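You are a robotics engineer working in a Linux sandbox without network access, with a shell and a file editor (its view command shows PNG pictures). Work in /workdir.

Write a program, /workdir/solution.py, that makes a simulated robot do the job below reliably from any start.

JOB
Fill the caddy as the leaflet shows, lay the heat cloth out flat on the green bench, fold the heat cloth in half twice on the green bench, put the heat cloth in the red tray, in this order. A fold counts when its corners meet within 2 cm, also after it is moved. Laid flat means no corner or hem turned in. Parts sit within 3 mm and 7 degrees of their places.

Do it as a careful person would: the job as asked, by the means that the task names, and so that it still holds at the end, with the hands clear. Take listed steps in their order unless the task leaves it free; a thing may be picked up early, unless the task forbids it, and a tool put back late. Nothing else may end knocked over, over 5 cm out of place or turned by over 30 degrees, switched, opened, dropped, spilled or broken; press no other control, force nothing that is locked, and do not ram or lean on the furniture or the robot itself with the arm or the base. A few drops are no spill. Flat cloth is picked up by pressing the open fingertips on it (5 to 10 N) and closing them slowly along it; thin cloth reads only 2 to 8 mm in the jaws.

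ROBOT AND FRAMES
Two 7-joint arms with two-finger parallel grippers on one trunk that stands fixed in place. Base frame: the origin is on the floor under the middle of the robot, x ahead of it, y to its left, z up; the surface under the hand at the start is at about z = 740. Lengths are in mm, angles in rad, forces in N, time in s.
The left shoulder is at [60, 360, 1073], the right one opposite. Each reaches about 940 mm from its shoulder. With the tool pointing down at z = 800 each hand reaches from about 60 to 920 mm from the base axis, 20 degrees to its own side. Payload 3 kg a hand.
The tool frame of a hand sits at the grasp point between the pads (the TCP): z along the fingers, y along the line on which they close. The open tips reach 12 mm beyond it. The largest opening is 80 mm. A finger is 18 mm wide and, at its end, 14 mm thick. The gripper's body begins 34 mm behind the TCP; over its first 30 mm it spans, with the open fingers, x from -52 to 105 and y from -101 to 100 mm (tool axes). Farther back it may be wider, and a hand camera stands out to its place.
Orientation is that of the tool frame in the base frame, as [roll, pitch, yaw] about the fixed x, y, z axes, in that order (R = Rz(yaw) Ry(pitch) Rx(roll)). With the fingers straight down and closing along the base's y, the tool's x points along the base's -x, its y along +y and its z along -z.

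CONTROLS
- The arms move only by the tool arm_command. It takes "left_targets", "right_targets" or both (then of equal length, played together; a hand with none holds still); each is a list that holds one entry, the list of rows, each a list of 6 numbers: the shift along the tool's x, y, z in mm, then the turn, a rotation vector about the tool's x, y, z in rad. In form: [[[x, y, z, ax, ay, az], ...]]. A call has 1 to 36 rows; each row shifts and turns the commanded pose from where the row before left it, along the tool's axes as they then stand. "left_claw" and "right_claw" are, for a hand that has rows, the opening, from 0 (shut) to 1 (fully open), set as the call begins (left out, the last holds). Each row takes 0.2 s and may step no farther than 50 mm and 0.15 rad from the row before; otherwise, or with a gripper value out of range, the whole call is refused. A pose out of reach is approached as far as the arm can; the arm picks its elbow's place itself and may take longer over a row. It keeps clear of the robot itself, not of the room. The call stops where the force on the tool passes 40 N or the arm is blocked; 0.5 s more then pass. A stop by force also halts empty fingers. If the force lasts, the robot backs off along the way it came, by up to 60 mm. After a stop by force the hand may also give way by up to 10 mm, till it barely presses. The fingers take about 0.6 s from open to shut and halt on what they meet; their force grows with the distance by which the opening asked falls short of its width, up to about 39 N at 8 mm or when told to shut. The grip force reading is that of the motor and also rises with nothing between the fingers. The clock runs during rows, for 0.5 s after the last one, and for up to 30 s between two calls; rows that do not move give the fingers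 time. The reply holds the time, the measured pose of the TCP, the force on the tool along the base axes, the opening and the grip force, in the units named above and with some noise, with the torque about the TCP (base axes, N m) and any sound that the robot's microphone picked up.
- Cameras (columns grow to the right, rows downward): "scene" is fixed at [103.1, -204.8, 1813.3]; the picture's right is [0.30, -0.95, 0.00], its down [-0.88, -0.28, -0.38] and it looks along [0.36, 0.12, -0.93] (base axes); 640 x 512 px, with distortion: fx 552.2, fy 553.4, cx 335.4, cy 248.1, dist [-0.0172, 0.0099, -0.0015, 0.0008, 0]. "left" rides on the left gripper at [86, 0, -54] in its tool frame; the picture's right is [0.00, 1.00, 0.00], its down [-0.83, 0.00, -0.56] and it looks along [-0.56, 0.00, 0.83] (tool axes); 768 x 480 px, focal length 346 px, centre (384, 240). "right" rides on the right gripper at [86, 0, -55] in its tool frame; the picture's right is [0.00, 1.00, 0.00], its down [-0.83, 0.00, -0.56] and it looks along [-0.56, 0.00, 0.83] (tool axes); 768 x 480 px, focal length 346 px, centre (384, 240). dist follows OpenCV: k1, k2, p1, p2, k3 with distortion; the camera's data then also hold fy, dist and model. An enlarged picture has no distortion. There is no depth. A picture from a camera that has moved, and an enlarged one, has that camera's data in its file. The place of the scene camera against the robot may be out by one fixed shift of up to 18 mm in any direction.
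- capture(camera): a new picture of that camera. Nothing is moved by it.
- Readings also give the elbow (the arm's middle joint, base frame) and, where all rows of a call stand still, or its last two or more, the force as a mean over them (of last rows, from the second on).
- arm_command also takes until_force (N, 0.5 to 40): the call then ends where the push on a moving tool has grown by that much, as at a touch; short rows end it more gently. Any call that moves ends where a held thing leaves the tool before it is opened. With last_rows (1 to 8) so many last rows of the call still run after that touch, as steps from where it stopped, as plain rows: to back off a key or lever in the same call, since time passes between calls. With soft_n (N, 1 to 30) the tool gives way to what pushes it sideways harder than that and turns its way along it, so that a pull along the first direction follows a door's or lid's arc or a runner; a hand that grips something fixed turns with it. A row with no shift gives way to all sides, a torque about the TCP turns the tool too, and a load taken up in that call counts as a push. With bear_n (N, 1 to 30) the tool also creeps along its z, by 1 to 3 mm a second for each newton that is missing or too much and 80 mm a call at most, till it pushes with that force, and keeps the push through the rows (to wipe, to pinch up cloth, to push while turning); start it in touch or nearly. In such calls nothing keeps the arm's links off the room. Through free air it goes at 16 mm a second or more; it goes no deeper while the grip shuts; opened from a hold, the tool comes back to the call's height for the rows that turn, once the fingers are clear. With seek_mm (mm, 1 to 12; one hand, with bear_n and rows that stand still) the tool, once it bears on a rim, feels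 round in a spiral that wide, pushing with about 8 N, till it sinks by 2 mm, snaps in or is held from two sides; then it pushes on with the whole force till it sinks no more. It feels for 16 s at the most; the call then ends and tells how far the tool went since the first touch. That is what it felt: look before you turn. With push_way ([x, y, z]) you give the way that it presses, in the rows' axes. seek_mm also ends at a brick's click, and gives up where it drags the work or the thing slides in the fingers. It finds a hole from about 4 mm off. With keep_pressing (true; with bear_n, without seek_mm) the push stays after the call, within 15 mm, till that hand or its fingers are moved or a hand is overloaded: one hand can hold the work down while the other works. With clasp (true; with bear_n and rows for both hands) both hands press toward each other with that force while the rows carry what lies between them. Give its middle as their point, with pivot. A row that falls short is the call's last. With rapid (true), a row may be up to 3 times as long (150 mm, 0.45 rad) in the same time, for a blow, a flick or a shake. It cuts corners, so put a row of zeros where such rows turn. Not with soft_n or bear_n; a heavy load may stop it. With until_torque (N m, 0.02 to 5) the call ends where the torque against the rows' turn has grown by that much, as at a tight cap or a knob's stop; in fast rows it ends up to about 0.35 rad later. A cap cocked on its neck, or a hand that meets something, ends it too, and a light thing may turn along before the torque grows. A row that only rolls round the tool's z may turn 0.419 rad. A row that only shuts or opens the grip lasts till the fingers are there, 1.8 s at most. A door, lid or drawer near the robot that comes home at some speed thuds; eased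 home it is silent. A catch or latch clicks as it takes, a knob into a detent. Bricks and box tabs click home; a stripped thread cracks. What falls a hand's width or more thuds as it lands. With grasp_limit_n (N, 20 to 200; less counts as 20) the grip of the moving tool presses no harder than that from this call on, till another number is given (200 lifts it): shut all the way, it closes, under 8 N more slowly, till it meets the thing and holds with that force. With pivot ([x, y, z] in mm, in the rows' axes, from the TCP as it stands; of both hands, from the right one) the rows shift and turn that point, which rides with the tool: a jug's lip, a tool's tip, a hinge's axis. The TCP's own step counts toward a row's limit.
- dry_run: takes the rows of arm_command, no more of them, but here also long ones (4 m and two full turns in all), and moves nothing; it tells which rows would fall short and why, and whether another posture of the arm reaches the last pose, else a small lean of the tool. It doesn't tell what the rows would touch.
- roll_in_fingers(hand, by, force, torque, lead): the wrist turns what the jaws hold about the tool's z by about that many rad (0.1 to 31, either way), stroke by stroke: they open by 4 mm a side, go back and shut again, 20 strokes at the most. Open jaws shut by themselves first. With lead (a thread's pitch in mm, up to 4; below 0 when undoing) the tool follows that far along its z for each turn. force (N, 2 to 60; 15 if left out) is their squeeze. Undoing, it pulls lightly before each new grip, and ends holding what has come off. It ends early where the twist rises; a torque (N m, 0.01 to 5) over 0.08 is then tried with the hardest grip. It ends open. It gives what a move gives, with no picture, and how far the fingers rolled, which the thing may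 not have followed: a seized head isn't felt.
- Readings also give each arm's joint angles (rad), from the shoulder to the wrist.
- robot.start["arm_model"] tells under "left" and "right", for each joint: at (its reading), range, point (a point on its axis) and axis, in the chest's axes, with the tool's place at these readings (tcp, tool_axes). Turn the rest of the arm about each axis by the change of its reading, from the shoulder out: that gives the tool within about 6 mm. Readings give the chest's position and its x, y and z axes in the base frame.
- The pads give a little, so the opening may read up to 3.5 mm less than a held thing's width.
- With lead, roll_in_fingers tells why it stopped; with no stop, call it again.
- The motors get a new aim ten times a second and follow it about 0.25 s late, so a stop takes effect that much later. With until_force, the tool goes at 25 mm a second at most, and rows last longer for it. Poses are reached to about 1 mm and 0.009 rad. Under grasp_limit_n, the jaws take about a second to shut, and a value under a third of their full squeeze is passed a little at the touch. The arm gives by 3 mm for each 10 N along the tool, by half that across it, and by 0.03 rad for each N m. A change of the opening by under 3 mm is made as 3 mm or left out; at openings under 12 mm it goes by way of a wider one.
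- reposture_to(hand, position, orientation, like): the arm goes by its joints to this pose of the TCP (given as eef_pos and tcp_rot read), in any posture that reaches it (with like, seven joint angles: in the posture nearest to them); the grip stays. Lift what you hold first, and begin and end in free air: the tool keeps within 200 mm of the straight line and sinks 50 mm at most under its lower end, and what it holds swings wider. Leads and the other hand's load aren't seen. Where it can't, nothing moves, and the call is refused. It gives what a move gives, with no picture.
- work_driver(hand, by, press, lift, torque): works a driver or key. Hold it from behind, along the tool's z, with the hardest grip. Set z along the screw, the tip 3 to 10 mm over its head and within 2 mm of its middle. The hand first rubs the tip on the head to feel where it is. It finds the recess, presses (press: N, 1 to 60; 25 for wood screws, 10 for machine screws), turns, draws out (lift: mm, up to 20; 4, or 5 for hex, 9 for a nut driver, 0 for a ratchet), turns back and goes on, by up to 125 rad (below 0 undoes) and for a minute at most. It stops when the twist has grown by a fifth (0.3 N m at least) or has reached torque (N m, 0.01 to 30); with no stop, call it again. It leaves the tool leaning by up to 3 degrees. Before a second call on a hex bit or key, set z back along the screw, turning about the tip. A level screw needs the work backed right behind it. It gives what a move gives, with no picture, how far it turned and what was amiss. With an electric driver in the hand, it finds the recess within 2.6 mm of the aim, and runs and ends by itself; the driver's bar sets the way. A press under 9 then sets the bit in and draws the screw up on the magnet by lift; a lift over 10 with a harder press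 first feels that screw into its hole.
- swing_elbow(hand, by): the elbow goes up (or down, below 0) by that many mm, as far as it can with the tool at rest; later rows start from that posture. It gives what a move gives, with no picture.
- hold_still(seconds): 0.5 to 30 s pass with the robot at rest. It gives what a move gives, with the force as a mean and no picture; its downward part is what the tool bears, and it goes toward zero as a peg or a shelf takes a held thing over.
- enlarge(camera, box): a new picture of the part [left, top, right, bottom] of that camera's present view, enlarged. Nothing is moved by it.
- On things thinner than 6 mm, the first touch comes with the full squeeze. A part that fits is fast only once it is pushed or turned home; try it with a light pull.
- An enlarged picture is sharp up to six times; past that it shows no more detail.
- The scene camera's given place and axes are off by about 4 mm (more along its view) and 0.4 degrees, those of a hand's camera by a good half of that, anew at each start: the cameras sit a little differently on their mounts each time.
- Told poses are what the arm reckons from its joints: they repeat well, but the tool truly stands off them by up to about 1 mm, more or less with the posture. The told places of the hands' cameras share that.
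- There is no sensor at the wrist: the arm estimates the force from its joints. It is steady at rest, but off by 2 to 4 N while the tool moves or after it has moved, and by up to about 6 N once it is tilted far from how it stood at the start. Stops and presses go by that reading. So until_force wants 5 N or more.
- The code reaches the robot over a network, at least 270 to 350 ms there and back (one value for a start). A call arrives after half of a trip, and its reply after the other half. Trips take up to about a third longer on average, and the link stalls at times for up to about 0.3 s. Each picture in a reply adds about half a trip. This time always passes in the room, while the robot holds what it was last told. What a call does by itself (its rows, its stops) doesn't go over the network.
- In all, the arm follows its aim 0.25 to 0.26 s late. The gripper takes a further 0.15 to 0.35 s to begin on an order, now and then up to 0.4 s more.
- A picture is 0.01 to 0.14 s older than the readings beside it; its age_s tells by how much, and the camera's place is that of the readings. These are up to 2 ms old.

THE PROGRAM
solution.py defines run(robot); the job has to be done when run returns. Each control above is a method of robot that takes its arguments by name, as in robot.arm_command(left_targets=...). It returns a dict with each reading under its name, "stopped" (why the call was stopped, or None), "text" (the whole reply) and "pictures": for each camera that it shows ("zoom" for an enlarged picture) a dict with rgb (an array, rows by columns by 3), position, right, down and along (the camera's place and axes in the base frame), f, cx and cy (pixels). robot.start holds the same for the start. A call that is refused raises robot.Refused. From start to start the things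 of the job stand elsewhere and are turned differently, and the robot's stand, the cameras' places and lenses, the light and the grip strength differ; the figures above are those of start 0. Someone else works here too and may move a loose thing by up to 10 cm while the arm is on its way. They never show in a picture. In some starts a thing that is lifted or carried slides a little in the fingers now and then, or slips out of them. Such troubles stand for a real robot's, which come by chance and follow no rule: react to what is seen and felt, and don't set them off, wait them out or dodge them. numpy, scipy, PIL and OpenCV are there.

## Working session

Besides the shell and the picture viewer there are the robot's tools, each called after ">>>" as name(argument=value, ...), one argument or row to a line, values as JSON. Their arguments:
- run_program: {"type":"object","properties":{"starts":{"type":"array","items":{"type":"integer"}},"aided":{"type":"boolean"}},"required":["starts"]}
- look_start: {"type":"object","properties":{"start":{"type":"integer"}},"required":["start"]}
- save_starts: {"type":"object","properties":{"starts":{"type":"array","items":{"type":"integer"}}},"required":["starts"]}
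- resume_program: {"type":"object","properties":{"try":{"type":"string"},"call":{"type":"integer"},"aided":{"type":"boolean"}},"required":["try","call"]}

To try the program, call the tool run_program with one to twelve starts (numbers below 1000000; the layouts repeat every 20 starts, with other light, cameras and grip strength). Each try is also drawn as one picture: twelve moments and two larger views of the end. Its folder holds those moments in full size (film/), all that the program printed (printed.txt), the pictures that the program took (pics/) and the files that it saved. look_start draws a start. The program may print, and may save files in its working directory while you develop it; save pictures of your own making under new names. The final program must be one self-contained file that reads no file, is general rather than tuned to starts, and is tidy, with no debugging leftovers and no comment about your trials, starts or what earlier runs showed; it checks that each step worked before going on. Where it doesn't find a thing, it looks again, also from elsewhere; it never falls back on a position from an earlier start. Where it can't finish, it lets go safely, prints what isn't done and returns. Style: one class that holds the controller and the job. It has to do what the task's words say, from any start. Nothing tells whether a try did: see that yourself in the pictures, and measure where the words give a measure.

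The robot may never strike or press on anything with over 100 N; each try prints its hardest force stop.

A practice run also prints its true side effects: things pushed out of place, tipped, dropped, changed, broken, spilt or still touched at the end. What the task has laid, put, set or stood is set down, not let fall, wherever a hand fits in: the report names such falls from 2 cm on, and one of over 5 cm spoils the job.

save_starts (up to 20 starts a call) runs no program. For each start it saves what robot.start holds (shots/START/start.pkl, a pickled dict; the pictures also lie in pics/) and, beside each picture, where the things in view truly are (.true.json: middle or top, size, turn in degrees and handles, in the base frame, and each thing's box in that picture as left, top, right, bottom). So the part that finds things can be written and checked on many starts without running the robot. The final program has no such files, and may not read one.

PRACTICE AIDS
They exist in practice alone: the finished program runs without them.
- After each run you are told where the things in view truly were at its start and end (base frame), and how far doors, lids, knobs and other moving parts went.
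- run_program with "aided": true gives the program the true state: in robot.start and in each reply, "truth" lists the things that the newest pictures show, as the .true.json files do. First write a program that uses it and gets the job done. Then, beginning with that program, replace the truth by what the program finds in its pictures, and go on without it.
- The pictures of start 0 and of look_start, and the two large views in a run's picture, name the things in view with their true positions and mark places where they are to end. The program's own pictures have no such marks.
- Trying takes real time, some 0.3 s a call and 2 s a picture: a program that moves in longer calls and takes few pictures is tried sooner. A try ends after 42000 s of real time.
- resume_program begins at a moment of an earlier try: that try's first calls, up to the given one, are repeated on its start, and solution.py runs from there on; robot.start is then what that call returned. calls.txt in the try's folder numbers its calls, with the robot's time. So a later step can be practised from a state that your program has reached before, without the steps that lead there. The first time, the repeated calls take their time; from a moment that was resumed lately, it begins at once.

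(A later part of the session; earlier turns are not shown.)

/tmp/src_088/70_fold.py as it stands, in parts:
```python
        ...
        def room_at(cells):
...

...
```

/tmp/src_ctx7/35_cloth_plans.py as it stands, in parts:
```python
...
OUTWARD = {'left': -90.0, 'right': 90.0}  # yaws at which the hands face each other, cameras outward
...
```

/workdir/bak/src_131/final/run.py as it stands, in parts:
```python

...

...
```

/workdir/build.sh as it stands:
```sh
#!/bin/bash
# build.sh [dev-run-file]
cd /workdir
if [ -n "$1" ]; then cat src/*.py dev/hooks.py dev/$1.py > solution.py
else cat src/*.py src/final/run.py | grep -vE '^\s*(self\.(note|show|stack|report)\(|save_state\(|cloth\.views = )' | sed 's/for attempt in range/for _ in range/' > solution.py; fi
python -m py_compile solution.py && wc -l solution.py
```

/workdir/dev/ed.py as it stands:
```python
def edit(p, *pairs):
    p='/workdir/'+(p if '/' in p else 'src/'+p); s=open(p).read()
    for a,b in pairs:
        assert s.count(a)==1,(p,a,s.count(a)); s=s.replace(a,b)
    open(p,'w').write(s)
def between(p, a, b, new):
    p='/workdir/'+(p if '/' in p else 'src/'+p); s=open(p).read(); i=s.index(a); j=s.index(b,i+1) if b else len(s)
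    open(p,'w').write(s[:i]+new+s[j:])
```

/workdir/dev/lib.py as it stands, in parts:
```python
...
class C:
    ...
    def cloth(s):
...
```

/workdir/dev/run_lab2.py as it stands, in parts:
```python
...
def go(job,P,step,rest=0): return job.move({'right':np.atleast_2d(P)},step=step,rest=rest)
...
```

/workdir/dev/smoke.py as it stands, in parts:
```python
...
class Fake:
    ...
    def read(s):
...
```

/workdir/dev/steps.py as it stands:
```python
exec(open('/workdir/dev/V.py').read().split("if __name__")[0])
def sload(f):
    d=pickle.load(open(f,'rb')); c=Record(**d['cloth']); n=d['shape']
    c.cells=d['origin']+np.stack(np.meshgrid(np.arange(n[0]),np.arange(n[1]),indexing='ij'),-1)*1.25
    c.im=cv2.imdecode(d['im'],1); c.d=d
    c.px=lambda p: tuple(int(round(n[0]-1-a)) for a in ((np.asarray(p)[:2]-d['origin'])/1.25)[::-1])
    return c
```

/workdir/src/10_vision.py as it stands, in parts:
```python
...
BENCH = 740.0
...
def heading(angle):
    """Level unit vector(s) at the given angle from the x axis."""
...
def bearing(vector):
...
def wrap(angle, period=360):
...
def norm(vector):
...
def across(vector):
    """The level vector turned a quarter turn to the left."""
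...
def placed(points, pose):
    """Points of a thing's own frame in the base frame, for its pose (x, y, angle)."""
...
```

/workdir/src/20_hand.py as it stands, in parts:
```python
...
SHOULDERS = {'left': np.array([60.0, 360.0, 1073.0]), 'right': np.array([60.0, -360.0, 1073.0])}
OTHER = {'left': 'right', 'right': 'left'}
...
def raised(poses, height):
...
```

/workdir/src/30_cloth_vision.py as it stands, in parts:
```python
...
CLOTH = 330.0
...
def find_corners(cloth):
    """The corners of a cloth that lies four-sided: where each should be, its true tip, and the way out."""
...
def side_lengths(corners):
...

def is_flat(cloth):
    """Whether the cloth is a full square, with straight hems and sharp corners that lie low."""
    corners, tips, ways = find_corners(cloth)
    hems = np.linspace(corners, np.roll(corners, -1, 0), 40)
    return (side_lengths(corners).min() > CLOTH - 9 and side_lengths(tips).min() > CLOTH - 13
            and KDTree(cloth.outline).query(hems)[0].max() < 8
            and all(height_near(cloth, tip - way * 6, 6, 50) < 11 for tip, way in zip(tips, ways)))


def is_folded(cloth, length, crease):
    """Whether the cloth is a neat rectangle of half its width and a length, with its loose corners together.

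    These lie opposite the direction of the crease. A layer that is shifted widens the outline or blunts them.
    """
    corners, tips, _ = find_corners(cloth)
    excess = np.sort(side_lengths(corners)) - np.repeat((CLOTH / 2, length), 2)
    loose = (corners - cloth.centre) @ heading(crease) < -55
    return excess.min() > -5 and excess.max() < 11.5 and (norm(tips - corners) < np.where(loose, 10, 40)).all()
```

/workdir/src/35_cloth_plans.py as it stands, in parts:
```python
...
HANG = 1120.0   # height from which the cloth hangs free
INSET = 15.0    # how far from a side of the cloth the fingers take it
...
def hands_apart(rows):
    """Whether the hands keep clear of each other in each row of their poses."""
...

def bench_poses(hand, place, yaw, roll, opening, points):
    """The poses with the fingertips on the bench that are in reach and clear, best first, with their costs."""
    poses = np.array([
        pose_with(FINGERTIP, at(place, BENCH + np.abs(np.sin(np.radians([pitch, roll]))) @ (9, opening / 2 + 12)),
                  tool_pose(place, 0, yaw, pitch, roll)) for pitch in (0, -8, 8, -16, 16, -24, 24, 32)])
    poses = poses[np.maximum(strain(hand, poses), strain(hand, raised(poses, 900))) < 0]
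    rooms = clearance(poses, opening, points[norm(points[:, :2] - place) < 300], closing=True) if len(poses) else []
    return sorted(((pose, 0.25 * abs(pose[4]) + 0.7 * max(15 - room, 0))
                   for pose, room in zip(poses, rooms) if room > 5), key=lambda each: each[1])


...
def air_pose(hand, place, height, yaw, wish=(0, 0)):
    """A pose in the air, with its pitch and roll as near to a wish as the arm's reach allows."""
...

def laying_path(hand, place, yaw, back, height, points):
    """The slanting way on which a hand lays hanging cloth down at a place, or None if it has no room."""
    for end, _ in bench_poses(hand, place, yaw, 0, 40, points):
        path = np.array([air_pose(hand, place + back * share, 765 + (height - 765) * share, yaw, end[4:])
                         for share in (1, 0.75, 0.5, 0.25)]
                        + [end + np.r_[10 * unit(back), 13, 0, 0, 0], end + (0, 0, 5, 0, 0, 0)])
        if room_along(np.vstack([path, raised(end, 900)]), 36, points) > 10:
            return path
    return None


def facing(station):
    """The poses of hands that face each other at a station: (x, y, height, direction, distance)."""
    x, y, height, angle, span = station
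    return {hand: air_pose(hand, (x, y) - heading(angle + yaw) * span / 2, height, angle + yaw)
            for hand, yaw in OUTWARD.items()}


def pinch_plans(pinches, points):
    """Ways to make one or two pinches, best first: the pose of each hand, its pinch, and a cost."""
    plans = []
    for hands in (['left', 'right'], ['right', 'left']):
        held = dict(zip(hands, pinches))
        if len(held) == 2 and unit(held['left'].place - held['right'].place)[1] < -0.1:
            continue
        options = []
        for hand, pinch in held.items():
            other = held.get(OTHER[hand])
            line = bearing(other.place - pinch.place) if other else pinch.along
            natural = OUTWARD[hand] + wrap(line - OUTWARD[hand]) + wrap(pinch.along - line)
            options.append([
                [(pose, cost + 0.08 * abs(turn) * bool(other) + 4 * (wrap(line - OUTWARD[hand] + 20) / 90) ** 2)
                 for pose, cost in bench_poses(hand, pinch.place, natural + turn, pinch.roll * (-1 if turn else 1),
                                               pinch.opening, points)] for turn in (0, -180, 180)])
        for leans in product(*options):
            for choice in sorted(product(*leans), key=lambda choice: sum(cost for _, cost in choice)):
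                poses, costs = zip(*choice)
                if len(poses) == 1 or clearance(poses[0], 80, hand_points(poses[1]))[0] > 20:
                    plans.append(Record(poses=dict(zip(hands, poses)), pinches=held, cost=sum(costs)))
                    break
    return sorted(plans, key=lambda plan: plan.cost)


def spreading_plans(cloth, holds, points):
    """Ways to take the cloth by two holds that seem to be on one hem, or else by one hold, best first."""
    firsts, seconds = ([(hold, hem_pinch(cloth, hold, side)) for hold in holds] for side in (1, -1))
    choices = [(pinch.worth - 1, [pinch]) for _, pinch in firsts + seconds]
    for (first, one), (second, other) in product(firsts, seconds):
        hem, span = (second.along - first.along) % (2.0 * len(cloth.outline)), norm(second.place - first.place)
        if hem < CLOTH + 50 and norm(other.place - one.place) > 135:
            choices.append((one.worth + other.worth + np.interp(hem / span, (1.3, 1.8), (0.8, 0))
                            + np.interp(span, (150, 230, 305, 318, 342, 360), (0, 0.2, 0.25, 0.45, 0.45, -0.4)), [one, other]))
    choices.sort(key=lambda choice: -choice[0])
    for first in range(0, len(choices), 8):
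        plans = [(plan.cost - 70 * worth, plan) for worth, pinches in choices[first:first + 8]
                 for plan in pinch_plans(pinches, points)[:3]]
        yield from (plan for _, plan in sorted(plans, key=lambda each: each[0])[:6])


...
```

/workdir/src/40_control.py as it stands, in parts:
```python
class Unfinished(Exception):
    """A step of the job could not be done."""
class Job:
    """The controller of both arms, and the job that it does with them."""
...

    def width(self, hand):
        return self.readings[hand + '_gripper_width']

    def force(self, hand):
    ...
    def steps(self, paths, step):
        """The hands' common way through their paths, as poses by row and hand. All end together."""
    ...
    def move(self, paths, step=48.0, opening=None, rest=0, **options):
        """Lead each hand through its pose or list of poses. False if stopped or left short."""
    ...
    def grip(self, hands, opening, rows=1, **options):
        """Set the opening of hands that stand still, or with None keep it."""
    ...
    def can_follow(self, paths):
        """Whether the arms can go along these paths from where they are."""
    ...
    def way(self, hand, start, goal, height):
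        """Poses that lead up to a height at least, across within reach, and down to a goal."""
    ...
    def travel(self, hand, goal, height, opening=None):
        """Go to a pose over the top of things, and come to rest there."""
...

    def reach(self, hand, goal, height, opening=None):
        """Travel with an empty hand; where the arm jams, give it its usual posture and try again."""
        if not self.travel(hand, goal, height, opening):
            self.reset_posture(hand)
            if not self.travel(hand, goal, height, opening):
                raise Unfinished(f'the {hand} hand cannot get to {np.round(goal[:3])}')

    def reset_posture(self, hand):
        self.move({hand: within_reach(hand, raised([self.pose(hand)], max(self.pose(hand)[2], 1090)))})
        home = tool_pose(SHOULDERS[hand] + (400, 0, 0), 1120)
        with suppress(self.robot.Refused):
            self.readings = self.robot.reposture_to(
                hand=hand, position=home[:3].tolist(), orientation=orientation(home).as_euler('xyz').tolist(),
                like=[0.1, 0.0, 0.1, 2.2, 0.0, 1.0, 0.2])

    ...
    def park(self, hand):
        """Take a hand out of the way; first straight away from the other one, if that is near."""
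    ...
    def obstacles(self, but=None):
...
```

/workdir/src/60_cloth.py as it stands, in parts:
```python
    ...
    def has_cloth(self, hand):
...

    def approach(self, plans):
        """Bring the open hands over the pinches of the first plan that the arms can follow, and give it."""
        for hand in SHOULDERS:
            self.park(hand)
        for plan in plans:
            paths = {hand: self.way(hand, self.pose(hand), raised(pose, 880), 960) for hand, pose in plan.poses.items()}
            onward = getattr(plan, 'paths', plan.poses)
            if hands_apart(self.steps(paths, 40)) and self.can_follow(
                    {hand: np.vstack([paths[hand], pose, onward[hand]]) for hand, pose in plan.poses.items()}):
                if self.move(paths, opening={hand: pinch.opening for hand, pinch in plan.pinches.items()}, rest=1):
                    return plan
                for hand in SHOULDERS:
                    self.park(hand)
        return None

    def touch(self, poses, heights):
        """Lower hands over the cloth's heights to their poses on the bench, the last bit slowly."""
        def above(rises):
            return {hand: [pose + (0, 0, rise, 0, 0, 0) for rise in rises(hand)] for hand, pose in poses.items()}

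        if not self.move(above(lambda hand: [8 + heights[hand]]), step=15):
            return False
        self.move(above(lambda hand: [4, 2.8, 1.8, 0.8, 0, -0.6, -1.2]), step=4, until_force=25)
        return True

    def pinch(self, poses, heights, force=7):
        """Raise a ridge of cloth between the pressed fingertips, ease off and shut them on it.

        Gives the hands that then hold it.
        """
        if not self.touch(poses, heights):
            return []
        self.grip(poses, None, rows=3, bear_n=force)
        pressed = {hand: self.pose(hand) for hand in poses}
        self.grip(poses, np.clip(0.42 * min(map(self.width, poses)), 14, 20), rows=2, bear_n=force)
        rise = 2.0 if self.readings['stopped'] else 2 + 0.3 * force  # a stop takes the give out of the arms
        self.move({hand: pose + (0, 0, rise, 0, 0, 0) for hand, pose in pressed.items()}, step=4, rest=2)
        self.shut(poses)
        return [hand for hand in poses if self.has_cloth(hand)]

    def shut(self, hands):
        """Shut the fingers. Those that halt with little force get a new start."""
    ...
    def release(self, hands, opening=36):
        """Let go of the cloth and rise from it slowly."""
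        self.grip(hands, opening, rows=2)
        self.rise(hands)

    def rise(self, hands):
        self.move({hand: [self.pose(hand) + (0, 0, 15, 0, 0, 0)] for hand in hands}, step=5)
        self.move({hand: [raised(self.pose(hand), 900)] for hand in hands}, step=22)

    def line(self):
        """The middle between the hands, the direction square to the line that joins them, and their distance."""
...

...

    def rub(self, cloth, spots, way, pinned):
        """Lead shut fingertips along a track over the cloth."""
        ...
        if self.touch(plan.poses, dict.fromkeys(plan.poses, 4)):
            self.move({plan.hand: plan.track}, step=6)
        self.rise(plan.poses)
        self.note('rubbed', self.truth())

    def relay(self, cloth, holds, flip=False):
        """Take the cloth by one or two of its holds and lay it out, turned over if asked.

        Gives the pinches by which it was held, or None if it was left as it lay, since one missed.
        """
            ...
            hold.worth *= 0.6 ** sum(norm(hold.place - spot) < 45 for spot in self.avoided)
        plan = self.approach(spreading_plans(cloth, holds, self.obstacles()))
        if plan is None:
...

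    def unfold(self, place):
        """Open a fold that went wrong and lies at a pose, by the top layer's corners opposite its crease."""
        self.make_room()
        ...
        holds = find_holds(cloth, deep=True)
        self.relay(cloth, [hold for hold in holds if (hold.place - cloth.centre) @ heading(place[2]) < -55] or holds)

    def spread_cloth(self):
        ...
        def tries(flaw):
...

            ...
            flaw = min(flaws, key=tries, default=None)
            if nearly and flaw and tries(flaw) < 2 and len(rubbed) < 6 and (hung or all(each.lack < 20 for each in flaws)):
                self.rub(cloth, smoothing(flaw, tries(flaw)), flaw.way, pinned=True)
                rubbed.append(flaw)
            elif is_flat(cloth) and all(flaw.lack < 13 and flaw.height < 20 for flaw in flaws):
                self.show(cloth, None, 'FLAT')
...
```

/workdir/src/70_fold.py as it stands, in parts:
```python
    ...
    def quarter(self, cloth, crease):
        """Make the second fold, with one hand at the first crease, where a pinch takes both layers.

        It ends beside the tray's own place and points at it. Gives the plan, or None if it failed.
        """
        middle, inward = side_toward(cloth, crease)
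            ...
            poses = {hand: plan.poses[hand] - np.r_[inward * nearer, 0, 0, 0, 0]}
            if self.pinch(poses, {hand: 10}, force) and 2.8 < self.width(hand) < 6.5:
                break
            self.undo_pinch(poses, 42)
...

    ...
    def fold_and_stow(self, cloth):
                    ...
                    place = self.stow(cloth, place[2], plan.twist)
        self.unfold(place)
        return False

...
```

View /workdir/v/m.png

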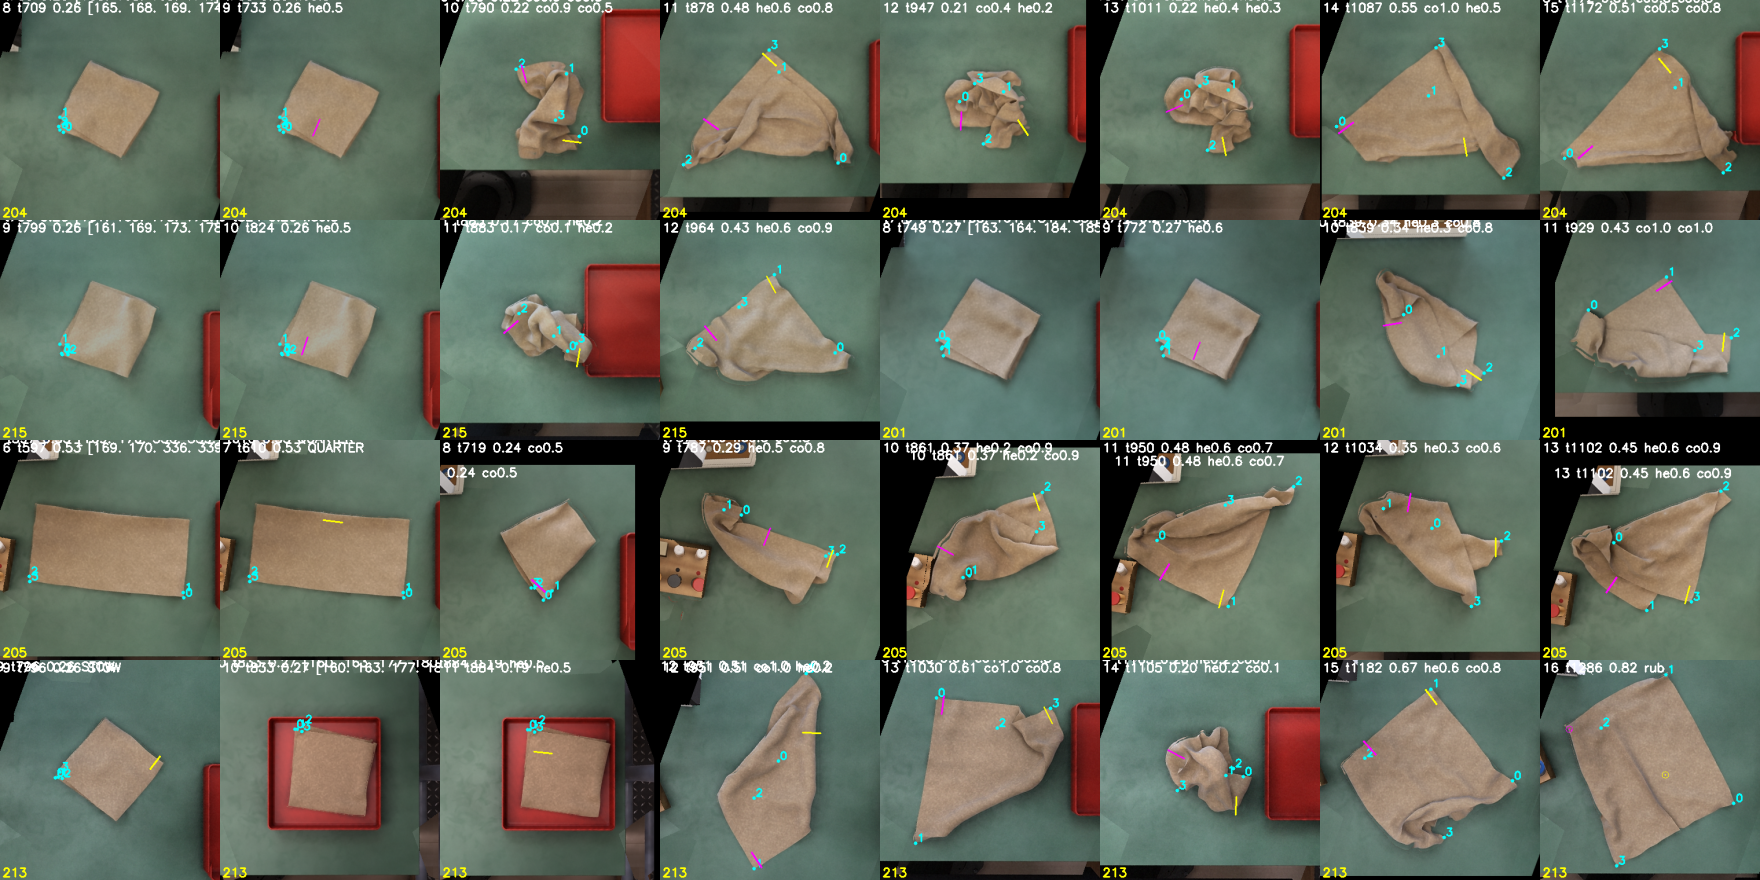

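```bash
cd /workdir && cat > /tmp/e.py <<'E'
exec(open('/workdir/dev/ed.py').read())
between('30_cloth_vision.py','def is_flat','def is_folded','''def is_flat(cloth):
    """Whether the cloth is a full square, with straight hems and sharp corners."""
    corners, tips, _ = find_corners(cloth)
    hems = np.linspace(corners, np.roll(corners, -1, 0), 40)
    return (side_lengths(corners).min() > CLOTH - 9 and side_lengths(tips).min() > CLOTH - 13
            and KDTree(cloth.outline).query(hems)[0].max() < 8)


''')
between('35_cloth_plans.py','def facing(','def pinch_plans','''def facing(station):
    """The poses of hands that face each other at a station: (x, y, height, direction, distance).

    When they are close together, their wrists lean apart.
    """
    x, y, height, angle, span = station
    lean = (np.interp(span, (170, 260), (-12, 0)), 0)
    return {hand: air_pose(hand, (x, y) - heading(angle + yaw) * span / 2, height, angle + yaw, lean)
            for hand, yaw in OUTWARD.items()}


def station_of(poses):
    left, right = poses['left'], poses['right']
    return np.r_[(left + right)[:3] / 2, wrap(bearing(left - right) - 90), norm((left - right)[:2])]


def swinging_paths(poses, stations):
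    """The ways of both hands from their poses through stations. They come to face each other by the first."""
    stations = np.vstack([station_of(poses), stations])
    paths = {hand: [pose] for hand, pose in poses.items()}
    for index, (start, end) in enumerate(zip(stations, stations[1:])):
        count = int(max(norm(end[:3] - start[:3]) / 90, abs(end[3] - start[3]) / 15)) + 1
        for share in np.arange(1, count + 1) / count:
            for hand, pose in facing(start + (end - start) * share).items():
                if index == 0:
                    pose[3:] += (1 - share) * (poses[hand] - facing(start)[hand])[3:]
                paths[hand].append(pose)
    return {hand: np.array(path) for hand, path in paths.items()}


def lifting_paths(poses, square):
    """The ways on which one or both hands lift the cloth from their pinches, till it hangs over the work square."""
    poses = {hand: raised(pose, max(pose[2], 860)) for hand, pose in poses.items()}
    if len(poses) == 1:
        return {hand: np.array([pose, air_pose(hand, (pose[:2] + square[:2]) / 2, 1100, pose[3]),
                                air_pose(hand, square[:2], 1200, square[2])]) for hand, pose in poses.items()}
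    *middle, _, angle, span = station_of(poses)
    span = min(span, max(span - 20, 150))
    return swinging_paths(poses, [(*(middle + square[:2]) / 2, 1050, angle, span), (*square[:2], HANG, square[2], span)])


''')
edit('35_cloth_plans.py',('def spreading_plans(cloth, holds, points):','def spreading_plans(cloth, holds, square, points):'),
('''        yield from (plan for _, plan in sorted(plans, key=lambda each: each[0])[:6])
''','''        for _, plan in sorted(plans, key=lambda each: each[0])[:6]:
            yield Record(**vars(plan), paths=lifting_paths(plan.poses, square))
'''))
between('40_control.py','    def reach(','    def reset_posture','''    def reach(self, hand, goal, height, opening=None):
        """Travel with an empty hand. Where the arm jams, give it its usual posture, then the other arm too."""
        for jammed in ([], [hand], [OTHER[hand], hand]):
            for arm in jammed:
                self.reset_posture(arm)
            if self.travel(hand, goal, height, opening):
                return
        raise Unfinished(f'the {hand} hand cannot get to {np.round(goal[:3])}')

''')
edit('40_control.py',('''    def width(self, hand):''','''    def poses(self):
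        return {hand: self.pose(hand) for hand in SHOULDERS}

    def width(self, hand):'''))
between('60_cloth.py','    def approach(','    def touch(','''    def approach(self, plans):
        """Bring the open hands over the pinches of the first plan that the arms can follow.

        Gives that plan, with the hands' way back.
        """
        for hand in SHOULDERS:
            self.park(hand)
        for plan in plans:
            paths = {hand: self.way(hand, self.pose(hand), raised(pose, 880), 960) for hand, pose in plan.poses.items()}
            rows, onward = self.steps(paths, 40), getattr(plan, 'paths', plan.poses)
            if hands_apart(rows) and self.can_follow(
                    {hand: np.vstack([paths[hand], pose, onward[hand]]) for hand, pose in plan.poses.items()}):
                plan.back = dict(zip(paths, self.steps(paths, 48)[::-1].swapaxes(0, 1)))
                if self.move(paths, opening={hand: pinch.opening for hand, pinch in plan.pinches.items()}, rest=1):
                    return plan
                for hand in SHOULDERS:
                    self.park(hand)
        return None

''')
edit('60_cloth.py',('def pinch(self, poses, heights, force=7):','def pinch(self, poses, heights, force=7, opening=0):'),
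('ease off and shut them on it.','ease off and close them to an opening.'),
('''        self.shut(poses)
''','''        if opening:
            self.grip(poses, opening, rows=4)
            self.note('soft', [(self.width(h), self.readings[h + '_finger_force']) for h in poses])
        else:
            self.shut(poses)
'''),
('''        return [hand for hand in poses if self.has_cloth(hand)]''','''        return [hand for hand in poses if self.has_cloth(hand) and self.width(hand) > opening + 0.15]'''))
between('60_cloth.py','    def line(self)','    def rub(','''    def lift_cloth(self, paths):
        """Lift the cloth along the paths, slowly at first. False if it was lost or the way was barred."""
        return (self.move({hand: path[0] for hand, path in paths.items()}, step=22)
                and self.move({hand: path[1:] for hand, path in paths.items()}, rest=1)
                and all(map(self.has_cloth, paths)))

    def lay_with_both(self, way, flip):
        """Stretch the cloth that hangs from both hands, and lay it on the work square along a way (1 or -1)."""
        def swing(place, height, span):
            return swinging_paths(self.poses(), [(*place, height, turn, span)])

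        middle, turn = self.square[:2], self.square[2]
        loose = self.move(swing(middle, HANG, CLOTH - 2 * INSET + 8), step=2.5, until_force=6)
        span = station_of(self.poses())[4] - (0 if loose else 12)
        self.note('taut', span, [(self.width(h), self.force(h)) for h in SHOULDERS])
        if not all(map(self.has_cloth, SHOULDERS)):
            return
        hem = across(heading(turn)) * np.linspace(-CLOTH / 2, CLOTH / 2, 11)[:, None]
        for side, reach, aside in product((way, -way), range(125 if flip else 147, 0, -12), (0, -20)):
            ahead = heading(turn) * side
            end = placed((reach * side, aside), self.square)
            run = next((run for run in range(380, 330, -10) if self.room_at(end - ahead * run + hem).min() > 5), 330)
            start = swing(end - ahead * run, HANG - 15, span)
            paths = {hand: laying_path(hand, pose[:2], pose[3], -ahead * run, 1075, self.obstacles(), pose[4] * (span < 260))
                     for hand, pose in facing((*end, 900, turn, span)).items()}
            if all(path is not None for path in paths.values()) and self.can_follow(
                    {hand: np.vstack([start[hand], path]) for hand, path in paths.items()}):
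                self.note('lay', side, reach, run, aside)
                if self.move(start, step=30):
                    self.lay(paths)
                return

    def lay(self, paths):
        """Let the hanging cloth come to rest at the start of the paths, lay it down along them, and let go."""
        if (self.move({hand: path[0] for hand, path in paths.items()}, step=30, rest=3)
                and self.move({hand: path[1:-1] for hand, path in paths.items()})):
            self.move({hand: path[-1] for hand, path in paths.items()}, step=10)
            self.note('laid', [self.width(h) for h in paths])
            self.release(list(paths))

    def lay_with_one(self, hand):
        """Lift the cloth by one point and lay it across the work square. If that fails, let it sink there."""
        self.park(OTHER[hand])
        self.lift_cloth(lifting_paths({hand: self.pose(hand)}, self.square))
        middle, angles = self.square[:2], self.square[2] + np.array([45, -45, 20, -20, 0]) * (1 if hand == 'left' else -1)
        paths = (laying_path(hand, middle + heading(angle) * reach, angle, -400 * heading(angle), 1200, self.obstacles())
                 for reach in range(190, 0, -30) for angle in angles)
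        for path in islice((path for path in paths if path is not None and self.can_follow({hand: path})), 1):
            self.lay({hand: path})
        if self.has_cloth(hand):
            self.note('SINK')
            self.travel(hand, air_pose(hand, middle, BENCH + 50, self.pose(hand)[3]), 1000)
            self.release([hand])

    def put_cloth_down(self):
        """If the cloth is still held, lay it out with one hand."""
        holding = list(filter(self.has_cloth, SHOULDERS))
        if holding:
            self.grip(holding, 0, rows=2)
            self.grip([OTHER[holding[-1]]], 50, rows=2)
            self.lay_with_one(holding[-1])

''')
edit('35_cloth_plans.py',('''def laying_path(hand, place, yaw, back, height, points):
    """The slanting way on which a hand lays hanging cloth down at a place, or None if it has no room."""
    for end, _ in bench_poses(hand, place, yaw, 0, 40, points):''','''def laying_path(hand, place, yaw, back, height, points, pitch=0.0):
    """The slanting way on which a hand lays hanging cloth down at a place, or None if it has no room."""
    for end, _ in bench_poses(hand, place, yaw, 0, 40, points, pitch):'''),
('def bench_poses(hand, place, yaw, roll, opening, points):','def bench_poses(hand, place, yaw, roll, opening, points, liked=0.0):'),
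('0.25 * abs(pose[4]) +','0.25 * abs(pose[4] - liked) +'),
('''best first, with their costs."""
    poses = np.array([
''','''with their costs.

    The best, with room and near the pitch that is liked, come first.
    """
    poses = np.array([
'''))
edit('60_cloth.py',('''plan.track}, step=6)
        self.rise(plan.poses)
''','''plan.track}, step=4)
        self.rise(plan.poses)
        self.move(plan.back)
'''),
('spreading_plans(cloth, holds, self.obstacles())','spreading_plans(cloth, holds, self.square, self.obstacles())'),
('''            self.rise(plan.poses)
            return None
        if len(hands) == 2:
            middle, angle, _ = self.line()
            self.lay_with_both(1 if ((middle - cloth.centre) @ heading(angle) > 0) != flip else -1, flip)
''','''            self.rise(plan.poses)
            self.move(plan.back)
            return None
        if len(hands) == 2 and self.lift_cloth(plan.paths):
            *middle, _, angle, _ = station_of(plan.poses)
            self.lay_with_both(1 if ((middle - cloth.centre) @ heading(angle) > 0) != flip else -1, flip)
'''),
('''        self.relay(cloth, [hold for hold in holds if (hold.place - cloth.centre) @ heading(place[2]) < -55] or holds)
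''','''        depths = [hold.place @ heading(place[2]) for hold in holds]
        with suppress(Unfinished):
            self.relay(cloth, [hold for hold, depth in zip(holds, depths) if depth < min(depths) + spread])
'''),
('def unfold(self, place):','def unfold(self, place, spread):'),
('''by the top layer's corners opposite its crease."""''','''by the top layer.

        It is taken farthest from the crease, or at most a spread nearer.
        """'''),
('''            if nearly and flaw and tries(flaw) < 2 and len(rubbed) < 6 and (hung or all(each.lack < 20 for each in flaws)):
''','''            flat = is_flat(cloth) and all(each.lack < 13 and each.height < 25 for each in flaws)
            if (nearly and flaw and tries(flaw) < 2 - flat and len(rubbed) < 8
                    and (hung or all(each.lack < 20 for each in flaws))):
'''),
('elif is_flat(cloth) and all(flaw.lack < 13 and flaw.height < 20 for flaw in flaws):','elif flat:'))
edit('70_fold.py',('''            if self.pinch(poses, {hand: 10}, force) and 2.8 < self.width(hand) < 6.5:
''','''            if self.pinch(poses, {hand: 10}, force, 4.4) and self.width(hand) < 7:
'''),
('''        self.unfold(place)
''','''        self.unfold(place, 20 if plan else 50)
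'''),
('''where a pinch takes both layers.

        It ends''','''where a pinch takes both layers.

        The grip is light, so that the layers can settle on each other.
        It ends'''),
('''            self.rise(hands)
            return None
''','''            self.rise(hands)
            self.move(plan.back)
            return None
'''))
E
python /tmp/e.py && cat > dev/run_force.py <<'E'
exec(open('/workdir/dev/run_all.py').read())
_pinch=Job.pinch
def _variant(self, poses, heights, force=7, opening=0):
    if not opening: return _pinch(self, poses, heights, force)
    if force==7 and self.readings['t']>getattr(self,'tq',0)+100: self.nq=getattr(self,'nq',int(os.getcwd().split('start')[-1]))+1
    self.tq=self.readings['t']; self.note('VARIANT','AB'[self.nq%2])
    if self.nq%2==0: return _pinch(self, poses, heights, force, opening)
    hands=_pinch(self, poses, heights, force)
    if not hands or not 2.8<self.width(hands[0])<6.5: return []
    self.grip(hands,12,rows=2); self.grip(hands,4.4,rows=4); self.note('soft',[(self.width(h), self.readings[h + '_finger_force']) for h in poses]); return hands
Job.pinch=_variant
_stow=Job.stow
class Again(Exception): pass
def _nostow(self, cloth, angle, twist):
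    if self.readings['t']<1300: self.unfold(np.r_[cloth.centre,angle],20); raise Again
    return _stow(self, cloth, angle, twist)
Job.stow=_nostow
_fs2=Job.fold_and_stow
def _catch(self, cloth):
    try: return _fs2(self, cloth)
    except Again: self.grace=0; return False
Job.fold_and_stow=_catch
E
./build.sh run_all && Q=1 timeout 550 python dev/smoke.py 113_start188 2>&1 | tail -8; ./build.sh run_force
```

```text
2321 solution.py
2321 solution.py
start188 [ 542. -285.    0.] sq [550. -10.   0.] half [490. -10. 178.] q None None [90, 0] 3.7
2327 solution.py
```

```bash
cd /workdir && cat dev/smoke.py
```

```text
import os,subprocess; subprocess.run(['/workdir/build.sh','run_all']); os.makedirs('/tmp/smoke',exist_ok=True); os.chdir('/tmp/smoke'); open('log.txt','w')
exec(open('/workdir/dev/steps.py').read()); exec(open('/workdir/solution.py').read())
PARKED={'left': tool_pose((400, 330), 1080, -40), 'right': tool_pose((400, -350), 1080, 20)}
class Fake:
    Refused=KeyError; start={}
    def __init__(s): s.p={h:PARKED[h].copy() for h in PARKED}; s.w={h:80 for h in PARKED}; s.t=0
    def read(s):
        r=dict(t=s.t,stopped=None,text='')
        for h,p in s.p.items():
            r.update({h+'_eef_pos':p[:3].copy(),h+'_tcp_rot':orientation(p).as_euler('xyz'),h+'_gripper_width':s.w[h],h+'_finger_force':20,h+'_elbow':[0,0,1400],h+'_wrist_force':[0,0,0],h+'_wrist_torque':[0,0,0],
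                      h+'_joint angles':[0]*6+[np.radians(p[3]-bearing(wrist_offset(h,p)))*(1 if h=='left' else -1)]})
        return r
    def arm_command(s,**k):
        for h in s.p:
            rows=k.get(h+'_targets',[[]])[0]; assert len(rows)<=36
            for r in rows:
                r=np.array(r); assert norm(r[:3])<=50 and norm(r[3:])<=0.15,r
                R=orientation(s.p[h]); e=(R*Rotation.from_rotvec(r[3:])*DOWN.inv()).as_euler('ZYX',degrees=True); e[0]=s.p[h][3]+wrap(e[0]-s.p[h][3]); s.p[h]=np.r_[s.p[h][:3]+R.apply(r[:3]),e]
            if h+'_claw' in k: s.w[h]=max(k[h+'_claw']*80,6)
            s.t+=0.2*len(rows)
        return s.read()
    def dry_run(s,**k): return dict(text='every row is in reach')
def fake_job(run):
    job=Job.__new__(Job); job.robot=Fake(); job.readings=job.robot.read(); job.parking=PARKED; job.nv=0; job.avoided=[]; job.look=lambda *a: None; vars(job).update(pickle.load(open(f'/workdir/runs/{run}/state.pkl','rb'))); return job
def rect(pose,a,b):
    cells=grid(np.array(pose[:2])-260,np.array(pose[:2])+260,1.25); mask=gap(box(pose,(-a/2,-b/2),(a/2,b/2)),cells)<0
    return Record(cells=cells,mask=mask,heights=np.float32(mask*1.5),outline=outline_of(mask,cells),centre=np.array(pose[:2]),share=a*b/330**2)
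Job.show=lambda s,c,p,t='': s.note(t,p and {h:q.round() for h,q in p.poses.items()})
def _cloth_w(s, **k):
    r=_ac(s, **k)
    for h in s.p:
        if s.w[h]==6: s.w[h]=4.2
    return s.read()
_ac=Fake.arm_command; Fake.arm_command=_cloth_w
if __name__=='__main__':
  for run in sys.argv[1:]:
    job=fake_job(run); t=time.time(); job.loose=[]; job.tray=np.array(job.tray if job.tray_home is None else job.tray_home); job.tray_home=job.tray.copy(); job.truth=lambda: None
    _st=Job.slide_tray; asides=[]
    def slide(a):
        asides.append(round(a)); job.see_tray=lambda: setattr(job,'tray',job.tray_home-(0,a,0)); _st(job,a)
    job.slide_tray=slide; job.make_room()
    c=rect(job.square,330,330); c.outline=c.outline+0.03*(c.outline-c.centre)[:,::-1]*(1,0)
    job.see_cloth=lambda p: c
    h=job.halve(c); q=job.quarter(rect(h,165,330),h[2])
    ok=q and job.stow(rect(np.r_[q.place[:2],q.place[2]+45],165,165),q.place[2],q.twist); job.slide_tray(0)
    print(run[4:],job.tray.round(),'sq',job.square,'half',h.round(),'q',q and (q.place.round(),int(q.twist),*[(a[0],int(p[4]),q.paths[a][2][:2].round(),round(q.cost)) for a,p in q.poses.items()]),q and (ok-job.tray).round(),asides,round(time.time()-t,1))
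    if os.environ.get('Q'): continue
    job.make_room(); job.note=lambda *a: None; t=time.time()
    c=rect(job.square,330,305); c.share=.93; res=[]
    job.show=lambda c,p,t='': res.append((t,p and len(p.poses),p and round(p.cost)))
    for f in find_flaws(c): job.rub(c,smoothing(f,0),f.way,True)
    job.relay(rect(job.square,330,330),find_holds(rect(job.square,330,330)),True)
    c=rect(job.square+(0,0,45),165,165); job.unfold(job.square); print('   ',res,round(time.time()-t,1))
```

```bash
cd /workdir && sed -i 's/s.w\[h\]=4.2/s.w[h]=4.8/; s/job.unfold(job.square)/job.unfold(job.square,20)/' dev/smoke.py && timeout 550 python dev/smoke.py 113_start188 123_start204 2>&1 | tail -8; ./build.sh run_force
```

```text
2321 solution.py
start188 [ 542. -285.    0.] sq [550. -10.   0.] half [490. -10. 178.] q (array([624., -54., -70.]), -45, ('r', 22, array([265.,  80.]), -173)) [  -5.  -31. -135.] [90, 26, 0] 4.1
    [('rub', 2, 0), ('rub', 2, 33), ('FLIP co1.0 co1.0', 2, 0), ('co1.0', 1, 0)] 4.2
start204 [ 539. -435.    0.] sq [ 550. -190.    0.] half [ 570. -150.   -2.] q (array([ 624., -174.,  -70.]), 45, ('r', -22, array([265., -30.]), -157)) [  -5.   -5. -135.] [90, 0, 0] 4.4
    [('rub', 2, 0), ('rub', 2, 0), ('FLIP co1.0 co1.0', 2, 0), ('co1.0', 1, 0)] 4.4
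2327 solution.py
```

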